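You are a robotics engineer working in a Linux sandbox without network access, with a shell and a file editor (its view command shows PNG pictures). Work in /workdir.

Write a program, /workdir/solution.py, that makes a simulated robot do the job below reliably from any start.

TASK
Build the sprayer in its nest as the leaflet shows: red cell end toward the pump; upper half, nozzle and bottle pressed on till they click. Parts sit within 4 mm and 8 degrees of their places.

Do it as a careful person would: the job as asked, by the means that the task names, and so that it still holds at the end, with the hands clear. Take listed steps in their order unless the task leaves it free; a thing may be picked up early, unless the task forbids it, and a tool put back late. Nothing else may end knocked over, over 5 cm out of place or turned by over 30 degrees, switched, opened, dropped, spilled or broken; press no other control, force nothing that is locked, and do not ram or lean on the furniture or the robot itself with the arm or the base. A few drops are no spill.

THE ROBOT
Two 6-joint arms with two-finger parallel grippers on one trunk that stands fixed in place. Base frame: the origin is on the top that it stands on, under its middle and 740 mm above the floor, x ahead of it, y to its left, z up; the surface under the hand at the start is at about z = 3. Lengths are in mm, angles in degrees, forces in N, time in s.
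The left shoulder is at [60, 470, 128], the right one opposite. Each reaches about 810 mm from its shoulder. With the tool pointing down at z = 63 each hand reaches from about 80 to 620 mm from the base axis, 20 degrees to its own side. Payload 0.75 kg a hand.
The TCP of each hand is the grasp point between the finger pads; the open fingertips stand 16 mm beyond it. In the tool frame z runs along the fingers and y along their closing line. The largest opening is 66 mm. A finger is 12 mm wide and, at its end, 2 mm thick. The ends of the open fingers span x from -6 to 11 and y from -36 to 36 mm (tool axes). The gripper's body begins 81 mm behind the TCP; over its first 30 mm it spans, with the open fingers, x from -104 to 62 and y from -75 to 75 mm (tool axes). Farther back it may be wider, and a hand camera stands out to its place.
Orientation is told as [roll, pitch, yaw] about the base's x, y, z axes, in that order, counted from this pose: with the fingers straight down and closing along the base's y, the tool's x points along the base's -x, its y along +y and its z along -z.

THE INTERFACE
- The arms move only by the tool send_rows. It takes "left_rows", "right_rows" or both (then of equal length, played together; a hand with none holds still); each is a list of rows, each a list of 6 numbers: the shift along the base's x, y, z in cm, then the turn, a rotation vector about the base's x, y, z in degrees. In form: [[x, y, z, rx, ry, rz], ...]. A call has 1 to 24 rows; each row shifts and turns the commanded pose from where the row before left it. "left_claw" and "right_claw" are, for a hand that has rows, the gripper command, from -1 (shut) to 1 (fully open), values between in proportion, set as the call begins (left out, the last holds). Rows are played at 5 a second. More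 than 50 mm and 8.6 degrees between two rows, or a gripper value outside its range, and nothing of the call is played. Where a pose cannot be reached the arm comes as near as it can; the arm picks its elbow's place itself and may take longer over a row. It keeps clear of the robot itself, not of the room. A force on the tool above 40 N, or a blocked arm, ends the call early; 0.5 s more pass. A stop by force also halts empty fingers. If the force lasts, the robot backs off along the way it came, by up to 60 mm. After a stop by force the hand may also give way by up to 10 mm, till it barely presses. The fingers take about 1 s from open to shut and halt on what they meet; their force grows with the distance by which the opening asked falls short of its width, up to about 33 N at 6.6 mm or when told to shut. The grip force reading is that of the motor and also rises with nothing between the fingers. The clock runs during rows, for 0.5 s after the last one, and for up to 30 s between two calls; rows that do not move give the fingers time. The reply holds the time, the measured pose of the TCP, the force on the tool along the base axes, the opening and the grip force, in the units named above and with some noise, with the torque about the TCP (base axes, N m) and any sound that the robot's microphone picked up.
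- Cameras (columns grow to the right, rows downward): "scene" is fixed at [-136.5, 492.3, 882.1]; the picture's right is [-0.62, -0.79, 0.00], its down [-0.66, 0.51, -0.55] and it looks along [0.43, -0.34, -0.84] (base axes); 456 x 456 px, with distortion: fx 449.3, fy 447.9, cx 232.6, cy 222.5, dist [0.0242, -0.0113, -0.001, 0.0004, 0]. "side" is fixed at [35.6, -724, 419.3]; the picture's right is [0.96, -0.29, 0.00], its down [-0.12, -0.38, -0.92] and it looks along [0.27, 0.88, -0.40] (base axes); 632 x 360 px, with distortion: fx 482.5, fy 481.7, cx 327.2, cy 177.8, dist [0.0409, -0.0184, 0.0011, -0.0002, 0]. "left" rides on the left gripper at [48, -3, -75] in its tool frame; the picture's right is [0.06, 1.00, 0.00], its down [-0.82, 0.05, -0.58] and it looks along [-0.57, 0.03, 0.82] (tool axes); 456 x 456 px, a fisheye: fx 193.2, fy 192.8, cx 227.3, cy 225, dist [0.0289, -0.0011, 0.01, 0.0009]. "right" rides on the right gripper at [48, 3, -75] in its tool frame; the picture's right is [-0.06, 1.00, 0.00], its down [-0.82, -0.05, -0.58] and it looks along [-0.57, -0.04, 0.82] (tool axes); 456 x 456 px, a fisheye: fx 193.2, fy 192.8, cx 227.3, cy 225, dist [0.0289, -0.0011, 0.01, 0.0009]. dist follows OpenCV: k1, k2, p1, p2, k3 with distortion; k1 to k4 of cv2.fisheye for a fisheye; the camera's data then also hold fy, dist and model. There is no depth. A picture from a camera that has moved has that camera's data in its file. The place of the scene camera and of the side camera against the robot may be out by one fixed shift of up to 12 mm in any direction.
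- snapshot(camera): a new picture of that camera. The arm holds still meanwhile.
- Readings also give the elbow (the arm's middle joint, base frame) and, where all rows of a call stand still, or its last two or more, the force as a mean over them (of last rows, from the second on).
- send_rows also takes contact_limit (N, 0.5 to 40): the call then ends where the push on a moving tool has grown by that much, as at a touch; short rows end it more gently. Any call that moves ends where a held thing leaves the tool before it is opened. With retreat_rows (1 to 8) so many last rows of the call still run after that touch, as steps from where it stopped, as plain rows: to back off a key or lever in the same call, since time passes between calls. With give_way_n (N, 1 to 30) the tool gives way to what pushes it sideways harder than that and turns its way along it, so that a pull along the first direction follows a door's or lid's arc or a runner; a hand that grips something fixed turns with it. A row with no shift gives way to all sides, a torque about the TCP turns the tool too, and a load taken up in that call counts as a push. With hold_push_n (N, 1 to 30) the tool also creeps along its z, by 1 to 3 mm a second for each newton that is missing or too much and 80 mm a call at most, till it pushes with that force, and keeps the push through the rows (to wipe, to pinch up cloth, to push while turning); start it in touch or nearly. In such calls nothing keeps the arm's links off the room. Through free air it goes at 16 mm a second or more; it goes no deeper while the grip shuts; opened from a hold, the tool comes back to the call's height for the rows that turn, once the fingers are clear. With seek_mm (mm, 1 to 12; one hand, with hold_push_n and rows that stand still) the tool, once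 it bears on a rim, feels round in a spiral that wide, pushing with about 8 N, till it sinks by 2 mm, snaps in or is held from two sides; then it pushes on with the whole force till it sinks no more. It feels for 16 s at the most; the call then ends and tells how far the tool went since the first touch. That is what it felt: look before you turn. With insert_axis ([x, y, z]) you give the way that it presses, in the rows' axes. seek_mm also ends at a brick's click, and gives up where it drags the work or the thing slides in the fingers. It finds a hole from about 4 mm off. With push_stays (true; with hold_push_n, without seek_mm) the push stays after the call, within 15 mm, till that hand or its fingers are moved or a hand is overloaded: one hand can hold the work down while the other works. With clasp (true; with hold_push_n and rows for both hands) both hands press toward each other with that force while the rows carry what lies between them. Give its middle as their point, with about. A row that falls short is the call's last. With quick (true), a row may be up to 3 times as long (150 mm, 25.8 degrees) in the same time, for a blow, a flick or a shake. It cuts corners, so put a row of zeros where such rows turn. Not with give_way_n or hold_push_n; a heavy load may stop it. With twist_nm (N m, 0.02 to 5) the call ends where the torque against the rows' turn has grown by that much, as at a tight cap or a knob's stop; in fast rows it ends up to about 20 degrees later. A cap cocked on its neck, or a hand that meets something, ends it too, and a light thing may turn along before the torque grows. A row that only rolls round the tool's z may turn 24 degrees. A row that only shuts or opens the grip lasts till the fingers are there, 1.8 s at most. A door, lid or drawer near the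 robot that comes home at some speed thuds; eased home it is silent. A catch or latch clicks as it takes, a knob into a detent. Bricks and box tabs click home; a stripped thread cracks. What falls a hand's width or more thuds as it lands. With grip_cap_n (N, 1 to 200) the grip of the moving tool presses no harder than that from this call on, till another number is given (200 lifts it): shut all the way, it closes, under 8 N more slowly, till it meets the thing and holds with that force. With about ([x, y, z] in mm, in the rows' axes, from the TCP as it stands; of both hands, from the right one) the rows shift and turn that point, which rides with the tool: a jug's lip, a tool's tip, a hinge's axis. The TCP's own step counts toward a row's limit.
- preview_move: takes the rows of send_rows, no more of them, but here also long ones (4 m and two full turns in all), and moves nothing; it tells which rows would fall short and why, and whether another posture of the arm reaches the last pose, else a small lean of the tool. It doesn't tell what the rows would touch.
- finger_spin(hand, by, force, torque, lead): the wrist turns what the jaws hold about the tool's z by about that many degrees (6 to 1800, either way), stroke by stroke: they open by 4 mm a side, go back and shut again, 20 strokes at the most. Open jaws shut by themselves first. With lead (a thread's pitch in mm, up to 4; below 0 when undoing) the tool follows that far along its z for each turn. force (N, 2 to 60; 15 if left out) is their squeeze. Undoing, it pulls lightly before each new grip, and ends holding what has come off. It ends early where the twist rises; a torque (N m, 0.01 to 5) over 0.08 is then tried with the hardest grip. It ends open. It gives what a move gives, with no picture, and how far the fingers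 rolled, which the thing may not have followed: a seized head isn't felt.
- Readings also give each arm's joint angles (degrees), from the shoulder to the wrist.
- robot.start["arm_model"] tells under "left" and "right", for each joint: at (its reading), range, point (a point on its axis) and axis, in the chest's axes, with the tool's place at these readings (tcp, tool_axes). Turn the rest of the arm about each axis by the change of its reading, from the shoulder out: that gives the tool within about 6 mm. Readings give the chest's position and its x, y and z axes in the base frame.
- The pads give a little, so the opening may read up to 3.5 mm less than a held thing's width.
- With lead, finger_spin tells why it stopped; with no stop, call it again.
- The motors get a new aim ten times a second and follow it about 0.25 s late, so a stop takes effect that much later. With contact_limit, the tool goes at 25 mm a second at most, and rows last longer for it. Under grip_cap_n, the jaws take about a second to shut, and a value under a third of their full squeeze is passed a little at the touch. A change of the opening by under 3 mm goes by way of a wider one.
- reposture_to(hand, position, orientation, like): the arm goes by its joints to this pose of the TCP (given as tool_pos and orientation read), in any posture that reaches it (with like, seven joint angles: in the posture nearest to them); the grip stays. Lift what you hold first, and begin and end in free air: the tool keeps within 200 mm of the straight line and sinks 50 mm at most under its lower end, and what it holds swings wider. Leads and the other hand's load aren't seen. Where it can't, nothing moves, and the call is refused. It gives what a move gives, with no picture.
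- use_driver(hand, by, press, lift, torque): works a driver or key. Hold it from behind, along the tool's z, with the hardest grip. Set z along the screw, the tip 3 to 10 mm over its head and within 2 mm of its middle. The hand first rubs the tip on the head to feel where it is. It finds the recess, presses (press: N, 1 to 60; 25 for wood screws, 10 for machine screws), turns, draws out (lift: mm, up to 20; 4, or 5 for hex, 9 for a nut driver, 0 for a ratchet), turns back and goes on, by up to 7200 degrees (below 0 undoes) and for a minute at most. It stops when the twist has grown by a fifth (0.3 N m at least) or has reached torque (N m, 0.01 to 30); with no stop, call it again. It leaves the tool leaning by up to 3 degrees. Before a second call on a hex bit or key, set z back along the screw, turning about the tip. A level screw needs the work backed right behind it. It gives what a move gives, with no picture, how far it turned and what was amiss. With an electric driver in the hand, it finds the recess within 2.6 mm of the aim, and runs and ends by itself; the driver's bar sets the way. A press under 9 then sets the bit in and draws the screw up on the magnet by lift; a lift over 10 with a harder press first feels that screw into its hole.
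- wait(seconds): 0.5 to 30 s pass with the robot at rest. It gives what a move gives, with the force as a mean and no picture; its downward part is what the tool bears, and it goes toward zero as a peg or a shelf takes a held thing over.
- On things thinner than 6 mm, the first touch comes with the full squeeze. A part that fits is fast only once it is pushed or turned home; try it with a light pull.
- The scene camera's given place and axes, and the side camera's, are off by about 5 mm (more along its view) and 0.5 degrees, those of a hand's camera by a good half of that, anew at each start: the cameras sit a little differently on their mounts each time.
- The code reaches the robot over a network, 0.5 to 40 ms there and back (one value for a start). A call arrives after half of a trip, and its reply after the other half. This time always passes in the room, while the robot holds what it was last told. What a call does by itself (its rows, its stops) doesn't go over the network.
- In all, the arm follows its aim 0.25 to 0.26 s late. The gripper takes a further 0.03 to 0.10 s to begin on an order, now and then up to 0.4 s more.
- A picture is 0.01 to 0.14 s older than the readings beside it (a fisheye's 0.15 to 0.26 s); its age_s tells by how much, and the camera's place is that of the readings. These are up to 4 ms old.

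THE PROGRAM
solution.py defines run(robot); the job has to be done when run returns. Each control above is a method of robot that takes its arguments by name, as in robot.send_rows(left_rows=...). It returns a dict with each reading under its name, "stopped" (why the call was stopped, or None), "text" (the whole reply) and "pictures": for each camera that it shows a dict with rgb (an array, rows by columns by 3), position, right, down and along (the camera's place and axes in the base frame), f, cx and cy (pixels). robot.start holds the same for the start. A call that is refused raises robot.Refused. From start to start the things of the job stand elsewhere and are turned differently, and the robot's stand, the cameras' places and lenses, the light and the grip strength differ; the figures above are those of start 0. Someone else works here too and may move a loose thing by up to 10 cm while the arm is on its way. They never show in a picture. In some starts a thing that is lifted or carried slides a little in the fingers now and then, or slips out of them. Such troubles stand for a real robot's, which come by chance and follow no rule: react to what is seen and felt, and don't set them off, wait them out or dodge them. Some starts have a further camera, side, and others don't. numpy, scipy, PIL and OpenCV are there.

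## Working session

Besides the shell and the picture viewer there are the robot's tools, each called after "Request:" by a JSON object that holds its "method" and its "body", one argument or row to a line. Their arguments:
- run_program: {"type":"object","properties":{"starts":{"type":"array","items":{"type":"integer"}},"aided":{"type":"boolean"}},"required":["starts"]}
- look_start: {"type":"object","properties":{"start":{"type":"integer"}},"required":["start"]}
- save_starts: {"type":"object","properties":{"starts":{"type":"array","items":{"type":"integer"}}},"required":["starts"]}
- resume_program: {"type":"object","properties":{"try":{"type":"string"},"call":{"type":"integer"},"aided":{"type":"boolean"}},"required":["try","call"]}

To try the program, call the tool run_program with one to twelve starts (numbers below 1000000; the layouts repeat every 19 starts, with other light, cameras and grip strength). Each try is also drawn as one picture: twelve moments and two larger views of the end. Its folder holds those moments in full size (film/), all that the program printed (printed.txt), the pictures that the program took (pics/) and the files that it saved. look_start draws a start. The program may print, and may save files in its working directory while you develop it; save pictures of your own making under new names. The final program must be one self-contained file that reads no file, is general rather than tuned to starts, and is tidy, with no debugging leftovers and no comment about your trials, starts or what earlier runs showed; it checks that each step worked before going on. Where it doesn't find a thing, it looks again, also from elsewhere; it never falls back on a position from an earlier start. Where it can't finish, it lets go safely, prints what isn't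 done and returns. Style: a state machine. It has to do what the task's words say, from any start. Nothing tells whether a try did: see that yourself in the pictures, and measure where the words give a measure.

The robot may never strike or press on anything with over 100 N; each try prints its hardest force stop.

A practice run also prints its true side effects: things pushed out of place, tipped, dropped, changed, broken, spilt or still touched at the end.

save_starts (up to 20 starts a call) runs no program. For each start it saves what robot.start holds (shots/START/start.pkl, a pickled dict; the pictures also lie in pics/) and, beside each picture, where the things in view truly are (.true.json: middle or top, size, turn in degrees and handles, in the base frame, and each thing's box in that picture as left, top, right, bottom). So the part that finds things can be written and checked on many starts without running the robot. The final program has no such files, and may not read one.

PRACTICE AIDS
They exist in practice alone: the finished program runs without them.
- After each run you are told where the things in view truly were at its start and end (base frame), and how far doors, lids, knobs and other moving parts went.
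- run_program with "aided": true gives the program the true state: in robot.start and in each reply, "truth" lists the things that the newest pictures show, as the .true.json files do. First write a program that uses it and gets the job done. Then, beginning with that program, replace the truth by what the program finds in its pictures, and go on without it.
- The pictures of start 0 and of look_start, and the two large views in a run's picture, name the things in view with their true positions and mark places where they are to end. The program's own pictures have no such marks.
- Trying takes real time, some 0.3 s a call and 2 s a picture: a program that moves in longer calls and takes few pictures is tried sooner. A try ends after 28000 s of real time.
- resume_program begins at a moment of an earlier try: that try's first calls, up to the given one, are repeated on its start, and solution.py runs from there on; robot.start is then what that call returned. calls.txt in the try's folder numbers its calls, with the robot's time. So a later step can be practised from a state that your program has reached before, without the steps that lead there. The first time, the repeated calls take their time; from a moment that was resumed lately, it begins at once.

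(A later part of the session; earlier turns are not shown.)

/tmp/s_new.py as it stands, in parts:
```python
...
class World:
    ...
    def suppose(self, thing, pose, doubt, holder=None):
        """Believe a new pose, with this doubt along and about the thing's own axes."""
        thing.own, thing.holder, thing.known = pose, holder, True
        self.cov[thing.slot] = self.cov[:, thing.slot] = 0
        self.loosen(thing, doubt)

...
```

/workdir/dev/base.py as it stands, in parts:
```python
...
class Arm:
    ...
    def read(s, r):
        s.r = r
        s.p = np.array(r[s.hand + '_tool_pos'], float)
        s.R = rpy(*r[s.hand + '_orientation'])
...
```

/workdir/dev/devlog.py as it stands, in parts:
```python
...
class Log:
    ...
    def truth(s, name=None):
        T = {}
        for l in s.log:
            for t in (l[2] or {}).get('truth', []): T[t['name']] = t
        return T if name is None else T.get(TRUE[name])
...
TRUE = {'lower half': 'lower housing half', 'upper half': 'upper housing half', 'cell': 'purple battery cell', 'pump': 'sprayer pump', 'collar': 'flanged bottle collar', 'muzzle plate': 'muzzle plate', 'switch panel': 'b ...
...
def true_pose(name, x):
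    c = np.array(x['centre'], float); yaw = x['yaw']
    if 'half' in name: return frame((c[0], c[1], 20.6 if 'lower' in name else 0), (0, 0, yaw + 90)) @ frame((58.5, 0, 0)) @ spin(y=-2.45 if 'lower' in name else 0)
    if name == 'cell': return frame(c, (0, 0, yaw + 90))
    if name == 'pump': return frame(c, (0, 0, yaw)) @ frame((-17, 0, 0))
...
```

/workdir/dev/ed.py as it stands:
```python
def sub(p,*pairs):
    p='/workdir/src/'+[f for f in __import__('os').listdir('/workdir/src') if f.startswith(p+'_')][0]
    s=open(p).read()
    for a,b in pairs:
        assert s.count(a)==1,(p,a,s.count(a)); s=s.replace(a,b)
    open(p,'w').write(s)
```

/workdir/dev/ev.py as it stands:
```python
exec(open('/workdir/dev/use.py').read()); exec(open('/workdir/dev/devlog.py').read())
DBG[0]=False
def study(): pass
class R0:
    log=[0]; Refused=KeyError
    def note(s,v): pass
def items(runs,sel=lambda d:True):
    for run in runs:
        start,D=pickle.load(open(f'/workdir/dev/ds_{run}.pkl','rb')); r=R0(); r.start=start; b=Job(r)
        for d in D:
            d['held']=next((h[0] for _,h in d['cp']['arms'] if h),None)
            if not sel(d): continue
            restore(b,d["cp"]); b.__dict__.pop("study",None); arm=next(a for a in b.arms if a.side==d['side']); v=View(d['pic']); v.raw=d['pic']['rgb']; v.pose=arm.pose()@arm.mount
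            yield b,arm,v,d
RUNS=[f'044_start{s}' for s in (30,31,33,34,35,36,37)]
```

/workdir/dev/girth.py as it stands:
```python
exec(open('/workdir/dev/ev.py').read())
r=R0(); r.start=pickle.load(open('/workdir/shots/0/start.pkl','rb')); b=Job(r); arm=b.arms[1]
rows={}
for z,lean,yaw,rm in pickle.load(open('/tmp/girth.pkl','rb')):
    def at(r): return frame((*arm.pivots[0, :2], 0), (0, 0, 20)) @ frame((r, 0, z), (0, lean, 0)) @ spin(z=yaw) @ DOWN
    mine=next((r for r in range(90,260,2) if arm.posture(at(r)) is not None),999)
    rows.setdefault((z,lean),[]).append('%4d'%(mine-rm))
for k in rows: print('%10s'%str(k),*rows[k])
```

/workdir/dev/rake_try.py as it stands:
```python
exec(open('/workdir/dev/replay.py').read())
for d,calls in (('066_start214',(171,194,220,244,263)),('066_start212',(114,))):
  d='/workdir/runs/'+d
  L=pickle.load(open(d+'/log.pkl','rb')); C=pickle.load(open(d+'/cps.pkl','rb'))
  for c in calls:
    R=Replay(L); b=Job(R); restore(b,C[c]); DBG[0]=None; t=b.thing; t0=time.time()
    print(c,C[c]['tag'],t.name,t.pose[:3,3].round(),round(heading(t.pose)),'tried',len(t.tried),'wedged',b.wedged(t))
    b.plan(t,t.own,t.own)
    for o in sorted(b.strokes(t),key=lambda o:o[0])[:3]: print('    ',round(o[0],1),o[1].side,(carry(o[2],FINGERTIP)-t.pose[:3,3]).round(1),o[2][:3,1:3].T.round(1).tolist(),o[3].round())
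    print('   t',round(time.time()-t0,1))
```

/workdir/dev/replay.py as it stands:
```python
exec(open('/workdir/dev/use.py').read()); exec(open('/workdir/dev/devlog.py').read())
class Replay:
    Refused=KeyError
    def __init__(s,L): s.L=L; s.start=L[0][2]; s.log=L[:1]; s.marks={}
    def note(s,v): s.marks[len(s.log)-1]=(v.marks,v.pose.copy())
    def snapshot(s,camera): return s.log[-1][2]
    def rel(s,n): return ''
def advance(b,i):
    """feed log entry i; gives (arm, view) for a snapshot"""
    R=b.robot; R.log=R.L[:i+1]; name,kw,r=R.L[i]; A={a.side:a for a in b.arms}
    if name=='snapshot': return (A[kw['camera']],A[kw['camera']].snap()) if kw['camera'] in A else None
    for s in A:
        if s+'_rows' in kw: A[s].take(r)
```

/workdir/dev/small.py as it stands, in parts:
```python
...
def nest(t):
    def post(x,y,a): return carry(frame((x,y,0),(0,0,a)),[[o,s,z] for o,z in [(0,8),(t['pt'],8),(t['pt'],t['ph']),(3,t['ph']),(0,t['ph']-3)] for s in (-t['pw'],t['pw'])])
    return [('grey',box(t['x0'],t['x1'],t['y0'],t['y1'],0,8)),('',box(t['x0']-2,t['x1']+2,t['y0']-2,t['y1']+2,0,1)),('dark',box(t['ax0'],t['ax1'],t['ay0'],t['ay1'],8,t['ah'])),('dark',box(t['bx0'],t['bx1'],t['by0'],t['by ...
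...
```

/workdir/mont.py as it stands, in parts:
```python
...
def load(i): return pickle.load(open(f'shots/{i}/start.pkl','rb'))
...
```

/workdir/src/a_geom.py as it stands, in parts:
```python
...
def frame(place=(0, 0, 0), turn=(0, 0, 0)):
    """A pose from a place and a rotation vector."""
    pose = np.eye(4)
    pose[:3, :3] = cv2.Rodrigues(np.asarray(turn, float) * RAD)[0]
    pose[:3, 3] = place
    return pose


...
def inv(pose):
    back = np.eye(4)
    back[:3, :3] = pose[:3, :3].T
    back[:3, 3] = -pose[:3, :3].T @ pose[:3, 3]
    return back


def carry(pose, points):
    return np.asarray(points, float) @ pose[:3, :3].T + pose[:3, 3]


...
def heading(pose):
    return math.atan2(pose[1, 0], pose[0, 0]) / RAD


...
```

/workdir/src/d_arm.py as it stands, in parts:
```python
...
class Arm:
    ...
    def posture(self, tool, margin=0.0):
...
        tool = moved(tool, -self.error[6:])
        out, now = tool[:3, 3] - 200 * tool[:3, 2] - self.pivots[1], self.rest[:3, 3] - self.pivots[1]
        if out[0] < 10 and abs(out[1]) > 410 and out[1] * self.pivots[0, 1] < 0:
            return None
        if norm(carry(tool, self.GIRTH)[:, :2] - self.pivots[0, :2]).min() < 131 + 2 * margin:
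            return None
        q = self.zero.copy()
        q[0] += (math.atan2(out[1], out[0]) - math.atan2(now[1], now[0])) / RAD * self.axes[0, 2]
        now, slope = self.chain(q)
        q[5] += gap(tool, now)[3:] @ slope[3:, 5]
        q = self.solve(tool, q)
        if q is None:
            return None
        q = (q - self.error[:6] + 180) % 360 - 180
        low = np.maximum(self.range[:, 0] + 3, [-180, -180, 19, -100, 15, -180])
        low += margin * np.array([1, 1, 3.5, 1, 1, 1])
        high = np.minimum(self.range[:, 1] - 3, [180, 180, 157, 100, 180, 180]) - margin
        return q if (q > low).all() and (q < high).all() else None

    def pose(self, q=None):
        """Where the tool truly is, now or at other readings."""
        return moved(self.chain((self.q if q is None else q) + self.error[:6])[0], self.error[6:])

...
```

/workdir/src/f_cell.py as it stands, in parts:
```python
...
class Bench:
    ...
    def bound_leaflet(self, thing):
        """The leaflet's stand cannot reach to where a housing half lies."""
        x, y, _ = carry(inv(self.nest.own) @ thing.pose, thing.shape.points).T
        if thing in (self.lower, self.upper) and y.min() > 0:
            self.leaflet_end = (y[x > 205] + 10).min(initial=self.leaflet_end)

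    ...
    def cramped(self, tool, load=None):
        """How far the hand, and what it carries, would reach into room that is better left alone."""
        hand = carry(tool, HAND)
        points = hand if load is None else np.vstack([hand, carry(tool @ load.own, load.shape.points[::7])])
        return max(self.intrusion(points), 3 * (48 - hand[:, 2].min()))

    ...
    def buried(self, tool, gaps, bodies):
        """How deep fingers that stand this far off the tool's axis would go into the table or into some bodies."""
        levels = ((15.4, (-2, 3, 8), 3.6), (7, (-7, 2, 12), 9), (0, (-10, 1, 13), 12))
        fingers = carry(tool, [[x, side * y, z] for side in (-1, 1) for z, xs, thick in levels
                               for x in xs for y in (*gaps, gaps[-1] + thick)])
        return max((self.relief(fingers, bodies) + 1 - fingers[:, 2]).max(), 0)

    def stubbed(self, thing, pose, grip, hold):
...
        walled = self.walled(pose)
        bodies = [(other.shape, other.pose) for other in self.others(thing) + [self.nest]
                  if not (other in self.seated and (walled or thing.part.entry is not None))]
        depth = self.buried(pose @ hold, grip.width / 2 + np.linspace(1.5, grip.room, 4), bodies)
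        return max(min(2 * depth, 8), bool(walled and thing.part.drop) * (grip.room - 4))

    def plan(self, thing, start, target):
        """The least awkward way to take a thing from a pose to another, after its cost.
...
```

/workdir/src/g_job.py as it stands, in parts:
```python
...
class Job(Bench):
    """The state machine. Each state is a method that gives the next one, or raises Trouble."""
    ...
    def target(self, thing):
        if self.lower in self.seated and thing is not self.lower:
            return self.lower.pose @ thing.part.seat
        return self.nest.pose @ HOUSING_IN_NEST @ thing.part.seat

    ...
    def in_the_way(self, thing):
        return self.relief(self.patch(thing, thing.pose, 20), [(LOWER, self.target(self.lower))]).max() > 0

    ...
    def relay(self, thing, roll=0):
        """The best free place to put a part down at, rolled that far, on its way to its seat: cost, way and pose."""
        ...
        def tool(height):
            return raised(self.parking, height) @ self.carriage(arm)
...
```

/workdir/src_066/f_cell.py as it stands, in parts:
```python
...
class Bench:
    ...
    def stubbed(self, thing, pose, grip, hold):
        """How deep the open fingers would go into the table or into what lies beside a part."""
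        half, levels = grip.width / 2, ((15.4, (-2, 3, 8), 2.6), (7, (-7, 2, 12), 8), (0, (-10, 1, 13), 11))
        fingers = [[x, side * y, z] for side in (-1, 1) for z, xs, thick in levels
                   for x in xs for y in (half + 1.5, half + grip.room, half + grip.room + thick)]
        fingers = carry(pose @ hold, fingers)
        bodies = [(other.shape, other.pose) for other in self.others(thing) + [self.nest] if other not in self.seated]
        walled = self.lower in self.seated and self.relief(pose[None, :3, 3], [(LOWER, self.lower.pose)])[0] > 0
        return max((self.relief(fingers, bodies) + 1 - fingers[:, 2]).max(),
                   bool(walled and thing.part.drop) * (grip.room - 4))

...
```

```bash
cd /workdir && cat > dev/plan_why.py <<'EOF'
exec(open('/workdir/dev/ev.py').read())
TR=pickle.load(open('/workdir/dev/truth.pkl','rb'))
for s,name in eval(sys.argv[1]):
    r=R0(); r.start=pickle.load(open(f'/workdir/shots/{s}/start.pkl','rb')); b=Job(r); d=TR[s]
    off=((np.array(d['sprayer bottle']['centre'][:2])-[239,-322])/50).round()*50
    b.world.suppose(b.nest,frame((285+off[0],-20+off[1],0)),np.ones(6))
    for n,t in b.things.items():
        b.world.suppose(t,b.nest.own@t.part.stock if t.part.stock is not None else true_pose(n,d[TRUE[n]]),np.ones(6)); b.bound_leaflet(t)
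    t=b.things[name]; aside=t.part.drop and b.in_the_way(t)
    if not aside:
        for o in b.things.values():
            if o is t: break
            b.seated.append(o); o.own=b.target(o)
    c,w=b.plan(t,t.pose,b.target(t))
    if w is None or aside or c>11: c,w,p=b.relay(t)
    o=''
    if w:
        arm,g,h,ro=w; tool=t.pose@ro@h
        o='%s x%d room%d z%s y%s stub %.1f cramped %.1f q %s'%(arm.side,g.point[0],g.room,tool[:3,2].round(2),tool[:2,1].round(1),b.stubbed(t,t.pose@ro,g,h),b.cramped(tool),arm.posture(tool).round())
    print(s,name,t.pose[:3,3].round(),round(heading(t.pose)),'nest',carry(inv(b.nest.own),t.pose[:3,3])[:2].round(),'%.1f'%c,o)
EOF
A='[(14,"cell"),(15,"cell"),(3,"bottle"),(9,"cell"),(13,"cell"),(0,"pump"),(7,"pump")]'; SRC=src_066 python dev/plan_why.py "$A"; python dev/plan_why.py "$A"
```

```text
14 cell [ 181. -362.    7.] -22 nest [ -54. -392.] 6.0 right x0 room9 z[-0.46  0.19 -0.87] y[-0.4 -0.9] stub 0.0 cramped 0.0 q [  18.   -3.  145.   21.   63. -154.]
15 cell [ 267. -357.    7.] 45 nest [  32. -387.] 1.7 right x0 room9 z[-0.12 -0.12 -0.98] y[-0.7  0.7] stub 0.0 cramped 0.0 q [ 31.   1. 135.  -3.  55. -12.]
3 bottle [ 139. -323.   24.] 0 nest [ -46. -303.] 5.1 right x-5 room9 z[-0.34  0.   -0.94] y[0. 1.] stub 0.0 cramped 0.0 q [ 45. -11. 147.  16.  60.  35.]
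9 cell [120.   7.  15.] 166 nest [-15. -23.] 1.2 left x0 room4 z[ 0.  0. -1.] y[0.2 1. ] stub 0.0 cramped 0.0 q [82. 29. 87.  0. 64. 68.]
13 cell [172.  33.  15.] 176 nest [-13.  53.] 3.2 right x0 room9 z[ 0.  0. -1.] y[-0.1 -1. ] stub 2.9 cramped 0.0 q [ 78.  38.  71.  -0.  70. -98.]
0 pump [ 353. -108.   12.] -8 nest [  68. -138.] 3.0 right x0 room9 z[-0.17  0.02 -0.98] y[-0.1 -1. ] stub 1.8 cramped 0.0 q [  48.   33.   82.    9.   71. -128.]
7 pump [311.  40.  12.] 91 nest [126.  60.] 2.3 left x0 room9 z[ 0.  0. -1.] y[-1. -0.] stub 1.0 cramped 4.5 q [ 60.  35.  79.   0.  67. 150.]
14 cell [ 181. -362.    7.] -22 nest [ -54. -392.] 10.1 right x9 room9 z[-0.57  0.23 -0.79] y[-0.4 -0.9] stub 0.0 cramped 12.4 q [  13.    5.  141.   22.   69. -160.]
15 cell [ 267. -357.    7.] 45 nest [  32. -387.] 1.7 right x0 room9 z[-0.12 -0.12 -0.98] y[-0.7  0.7] stub 0.0 cramped 0.0 q [ 31.   1. 135.  -3.  55. -12.]
3 bottle [ 139. -323.   24.] 0 nest [ -46. -303.] 7.4 right x-5 room9 z[-0.34 -0.32 -0.88] y[0.  0.9] stub 0.1 cramped 0.0 q [ 55.  -0. 138.   6.  70.  55.]
9 cell [120.   7.  15.] 166 nest [-15. -23.] 5.4 left x-9 room4 z[-0.49  0.12 -0.87] y[-0.2 -1. ] stub 0.0 cramped 0.0 q [  71.   41.   72.   25.   85. -129.]
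13 cell [172.  33.  15.] 176 nest [-13.  53.] 6.1 right x0 room9 z[ 0.  0. -1.] y[-0.1 -1. ] stub 5.8 cramped 0.0 q [ 78.  38.  71.  -0.  70. -98.]
0 pump [ 353. -108.   12.] -8 nest [  68. -138.] 4.8 right x0 room9 z[-0.17  0.02 -0.98] y[-0.1 -1. ] stub 3.6 cramped 0.0 q [  48.   33.   82.    9.   71. -128.]
7 pump [311.  40.  12.] 91 nest [126.  60.] 3.3 left x0 room9 z[ 0.  0. -1.] y[-1. -0.] stub 2.0 cramped 4.5 q [ 60.  35.  79.   0.  67. 150.]
```

```bash
cd /workdir && python - <<'EOF'
exec(open('/workdir/dev/ed.py').read())
sub('d',("< 131 + 2 * margin:","< 130 + margin / 3:"),("[180, 180, 157, 100, 180, 180]","[180, 180, 158, 100, 180, 180]"))
sub('f',("""((15.4, (-2, 3, 8), 3.6), (7, (-7, 2, 12), 9), (0, (-10, 1, 13), 12))""","""((15.4, (-2, 3, 8), 2.6), (7, (-7, 2, 12), 8), (0, (-10, 1, 13), 11))"""))
EOF
A='[(14,"cell"),(15,"cell"),(3,"bottle"),(9,"cell"),(13,"cell")]'; python dev/plan_why.py "$A"; python dev/girth.py | head -7; python dev/rake_try.py | grep -v "^     " | tail -3
```

```text
14 cell [ 181. -362.    7.] -22 nest [ -54. -392.] 6.7 right x9 room9 z[-0.46  0.19 -0.87] y[-0.4 -0.9] stub 0.0 cramped 0.0 q [  16.   -2.  144.   20.   63. -155.]
15 cell [ 267. -357.    7.] 45 nest [  32. -387.] 1.7 right x0 room9 z[-0.12 -0.12 -0.98] y[-0.7  0.7] stub 0.0 cramped 0.0 q [ 31.   1. 135.  -3.  55. -12.]
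3 bottle [ 139. -323.   24.] 0 nest [ -46. -303.] 5.9 right x-5 room9 z[-0.62  0.   -0.79] y[-0. -1.] stub 0.0 cramped 0.0 q [  36.    1.  141.   23.   72. -157.]
9 cell [120.   7.  15.] 166 nest [-15. -23.] 1.2 left x0 room4 z[ 0.  0. -1.] y[0.2 1. ] stub 0.0 cramped 0.0 q [82. 29. 87.  0. 64. 68.]
13 cell [172.  33.  15.] 176 nest [-13.  53.] 6.1 right x0 room9 z[ 0.  0. -1.] y[-0.1 -1. ] stub 5.8 cramped 0.0 q [ 78.  38.  71.  -0.  70. -98.]
   (15, 0)   -1    0    4    3    8   11   12    7    4    2    0    1    4    1   10
  (15, 10)    2    5    6    5    9   15   14   11    5    6    1    3    5    7   14
  (15, 20)    3    5    5    7   12   15   17   14    8    5    4    6    4    8   16
  (15, 30)    2    3    0    7   10   15   13   10    2    3    1    3   -3    7   13
 (15, -10)   11    0   -6    9   17    8    1    1    2   13    9    0   -5    6   11
   (45, 0)    5    6    7   10   17   17   18   16   13   10    7    6    7    9   16
  (45, 20)    5    8    5   13   15   17   14    7    2    5    8    9    5   12   17
114 recover cell [ 185. -426.    9.] 5 tried 1 wedged False
   plan cell 8.7 right [0 0 0] 9 lean 19 roll 0.0
   t 1.4
```

```bash
cd /workdir; ls; wc -l src/*; cat fin.sh mk.sh; diff -r src_066 src | head -300
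```

```text
__pycache__
dev
fin.sh
mk.sh
mont.py
old
pics
runs
shots
solution.py
solution_060.py
src
src_044
src_046
src_048
src_049
src_050
src_051
src_054
src_055
src_057
src_059
src_059b
src_060
src_066
start0
v.png
v2.png
x1.py
   147 src/a_geom.py
    88 src/b_shapes.py
   271 src/c_vision.py
   244 src/d_arm.py
   128 src/e_parts.py
   500 src/f_cell.py
   635 src/g_job.py
  2013 total
#!/bin/sh
cd /workdir; { cat src/[a-h]_*.py | grep -v '#DEV$'; printf '\n\ndef run(robot):\n    Job(robot).run()\n'; } > solution.py; python -m py_compile solution.py
#!/bin/sh
cd /workdir; cat src/[a-h]_*.py dev/devlog.py $3 > solution.py; [ -n "$1" ] && echo "RESUME = ('$1', $2)" >> solution.py; python -m py_compile solution.py
diff -r src_066/a_geom.py src/a_geom.py
6a7
>                      choose -> rake -> choose                           a round part lies where it cannot be gripped
diff -r src_066/d_arm.py src/d_arm.py
13a14
>     GIRTH = np.array(list(itertools.product((-16, 18), (-49, 0, 49), (-40, -110))))
68c69
<         """Joint angles, well within reach and clear of the stand, that truly put the tool at this pose, or None."""
---
>         """Joint angles, well within reach and clear of the robot, that truly put the tool at this pose, or None."""
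72a74,75
>         if norm(carry(tool, self.GIRTH)[:, :2] - self.pivots[0, :2]).min() < 130 + margin / 3:
>             return None
83,84c86
<         fold = min(109 + norm(tool[:2, 3] - self.pivots[0, :2]) / 4, 160)
<         high = np.minimum(self.range[:, 1] - 3, [180, 180, fold, 100, 180, 180]) - margin
---
>         high = np.minimum(self.range[:, 1] - 3, [180, 180, 158, 100, 180, 180]) - margin
diff -r src_066/f_cell.py src/f_cell.py
344a345,358
>     def walled(self, pose):
>         """Whether a part in this pose lies in or on the housing in the nest."""
>         return self.lower in self.seated and self.relief(pose[None, :3, 3], [(LOWER, self.lower.pose)])[0] > 0
> 
>     def surroundings(self, thing):
>         return [(other.shape, other.pose) for other in self.others(thing) + [self.nest]]
> 
>     def buried(self, tool, gaps, bodies):
>         """How deep fingers that stand this far off the tool's axis would go into the table or into some bodies."""
>         levels = ((15.4, (-2, 3, 8), 2.6), (7, (-7, 2, 12), 8), (0, (-10, 1, 13), 11))
>         fingers = carry(tool, [[x, side * y, z] for side in (-1, 1) for z, xs, thick in levels
>                                for x in xs for y in (*gaps, gaps[-1] + thick)])
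>         return max((self.relief(fingers, bodies) + 1 - fingers[:, 2]).max(), 0)
> 
346,354c360,365
<         """How deep the open fingers would go into the table or into what lies beside a part."""
<         half, levels = grip.width / 2, ((15.4, (-2, 3, 8), 2.6), (7, (-7, 2, 12), 8), (0, (-10, 1, 13), 11))
<         fingers = [[x, side * y, z] for side in (-1, 1) for z, xs, thick in levels
<                    for x in xs for y in (half + 1.5, half + grip.room, half + grip.room + thick)]
<         fingers = carry(pose @ hold, fingers)
<         bodies = [(other.shape, other.pose) for other in self.others(thing) + [self.nest] if other not in self.seated]
<         walled = self.lower in self.seated and self.relief(pose[None, :3, 3], [(LOWER, self.lower.pose)])[0] > 0
<         return max((self.relief(fingers, bodies) + 1 - fingers[:, 2]).max(),
<                    bool(walled and thing.part.drop) * (grip.room - 4))
---
>         """The cost of the fingers meeting what lies beside a part. In the housing they should open little."""
>         walled = self.walled(pose)
>         bodies = [(other.shape, other.pose) for other in self.others(thing) + [self.nest]
>                   if not (other in self.seated and (walled or thing.part.entry is not None))]
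>         depth = self.buried(pose @ hold, grip.width / 2 + np.linspace(1.5, grip.room, 4), bodies)
>         return max(min(2 * depth, 8), bool(walled and thing.part.drop) * (grip.room - 4))
374c385
<                 cost += min(self.stubbed(thing, start @ roll, grip, hold), 8)
---
>                 cost += self.stubbed(thing, start @ roll, grip, hold)
465a477,485
> 
>     def shove(self, arm, tool, way):
>         """Lower shut fingertips to a pose, move them this way and lift them again."""
>         arm.go(tool, 4, still=1, learn=0.3)
>         arm.settle(tool, 1, (0.5, 0.5, 1, 0.3, 0.3, 0.3))
>         arm.go(moved(tool, way), 2, still=2, learn=0)
>         arm.ease()
>         self.hover(arm, raised(arm.pose(), 10), 4, learn=0)
>         self.hover(arm, raised(arm.pose(), 25), 15, still=4, opening=66)
diff -r src_066/g_job.py src/g_job.py
16c16
<         self.nudges, self.turns, self.centrings = 0, 0, 0
---
>         self.nudges, self.turns, self.rakes, self.centrings = 0, 0, 0, 0
94,95c94
<         bodies = [(other.shape, other.pose) for other in self.others(thing) + [self.nest]]
<         bodies.append((LOWER, self.target(self.lower)))
---
>         bodies = self.surroundings(thing) + [(LOWER, self.target(self.lower))]
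132a132,156
>     def wedged(self, thing):
>         """Whether this is a cell or pump outside the housing that has to be rolled out before it can be gripped."""
>         if not (thing.known and thing.part.drop) or self.walled(thing.pose) or self.rakes > 5:
>             return False
>         return (len(thing.tried) > 1 or self.plan(thing, thing.pose, thing.pose)[0] > 7) and any(self.strokes(thing))
> 
>     def strokes(self, thing):
>         """Ways for shut fingertips to roll a round part over free ground: cost, arm, first pose of the tool, stroke."""
>         bodies, radius = self.surroundings(thing), thing.shape.points[:, 2].max()
>         for side in (90, -90):
>             onward, length = frame(thing.pose[:3, 3], (0, 0, heading(thing.pose) + side)), 0
>             while length < 45 and np.ptp(self.relief(
>                     self.patch(thing, moved(thing.pose, (length + 15) * onward[:3, 0]), 0), bodies)) < 0.5:
>                 length += 15
>             end = moved(thing.pose, length * onward[:3, 0])
>             then = self.plan(thing, end, end)[0] - length / 15 + norm(end[:3, 3] - self.nest.own[:3, 3]) / 100
>             for back, lean, yaw in itertools.product((8, 5, 2, -1) if length else (), (0, 20), (0, 90, 180, -90)):
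>                 tool = onward @ frame((-radius - back, 0, 0), (0, lean, 0)) @ spin(z=yaw) @ DOWN @ frame(-FINGERTIP)
>                 lift = self.buried(tool, [0], bodies + [(thing.shape, thing.pose)])
>                 tool, stroke = raised(tool, lift), (back + length) * onward[:3, 0]
>                 cost = then + lift + (lean - back) / 20 + self.cramped(tool) / 4
>                 for arm in self.arms if lift < radius - 1.5 and self.cramped(tool) < 20 else ():
>                     if all(arm.posture(moved(tool, step), 2) is not None for step in ((0, 0, 0), (0, 0, 25), stroke)):
>                         yield cost, arm, tool, stroke
> 
275,276c299,302
<                     return self.move_aside if thing.known else self.find
<         return self.find if not self.thing.known else self.unroll if self.thing is self.pump else self.fetch
---
>                     return self.rake if self.wedged(thing) else self.move_aside if thing.known else self.find
>         if not self.thing.known:
>             return self.find
>         return self.rake if self.wedged(self.thing) else self.unroll if self.thing is self.pump else self.fetch
286a313,326
>     def rake(self):
>         """Roll the cell or pump sideways with shut fingertips, to where it can be gripped."""
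>         thing, self.rakes = self.thing, self.rakes + 1
>         _, self.arm, tool, stroke = min(self.strokes(thing), key=lambda option: option[0])
>         dbg('   rake', self.arm.side, carry(tool, FINGERTIP) - thing.pose[:3, 3], tool[:3, 1:3].T.round(1).tolist(), stroke)  #DEV
>         tool = inv(thing.pose) @ tool
>         self.travel(self.arm, raised(thing.pose @ tool, 25), opening=40)
>         if thing in self.look(self.arm, thing):
>             self.arm.play([], 5, opening=0)
>             self.shove(self.arm, thing.pose @ tool, stroke)
>             thing.own, thing.tried = moved(thing.own, stroke), []
>         thing.known = False
>         return self.choose
> 
312c352,353
<         if awkward and self.relay(thing)[0] + 2 < min(cost, 11):
---
>         rolled = thing is self.pump and way and way[3][1, 2]
>         if rolled or awkward and self.relay(thing)[0] + 2 < min(cost, 11):
396,401c437
<             arm.go(tool, 4, still=1, learn=0.3)
<             arm.settle(tool, 1, (0.5, 0.5, 1, 0.3, 0.3, 0.3))
<             arm.go(moved(tool, -14 * high_end * self.target(thing)[:3, 0]), 2, still=2, learn=0)
<             arm.ease()
<             self.hover(arm, raised(arm.pose(), 10), 4, learn=0)
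<             self.hover(arm, raised(arm.pose(), 25), 15, still=4, opening=66)
---
>             self.shove(arm, tool, -14 * high_end * self.target(thing)[:3, 0])
```

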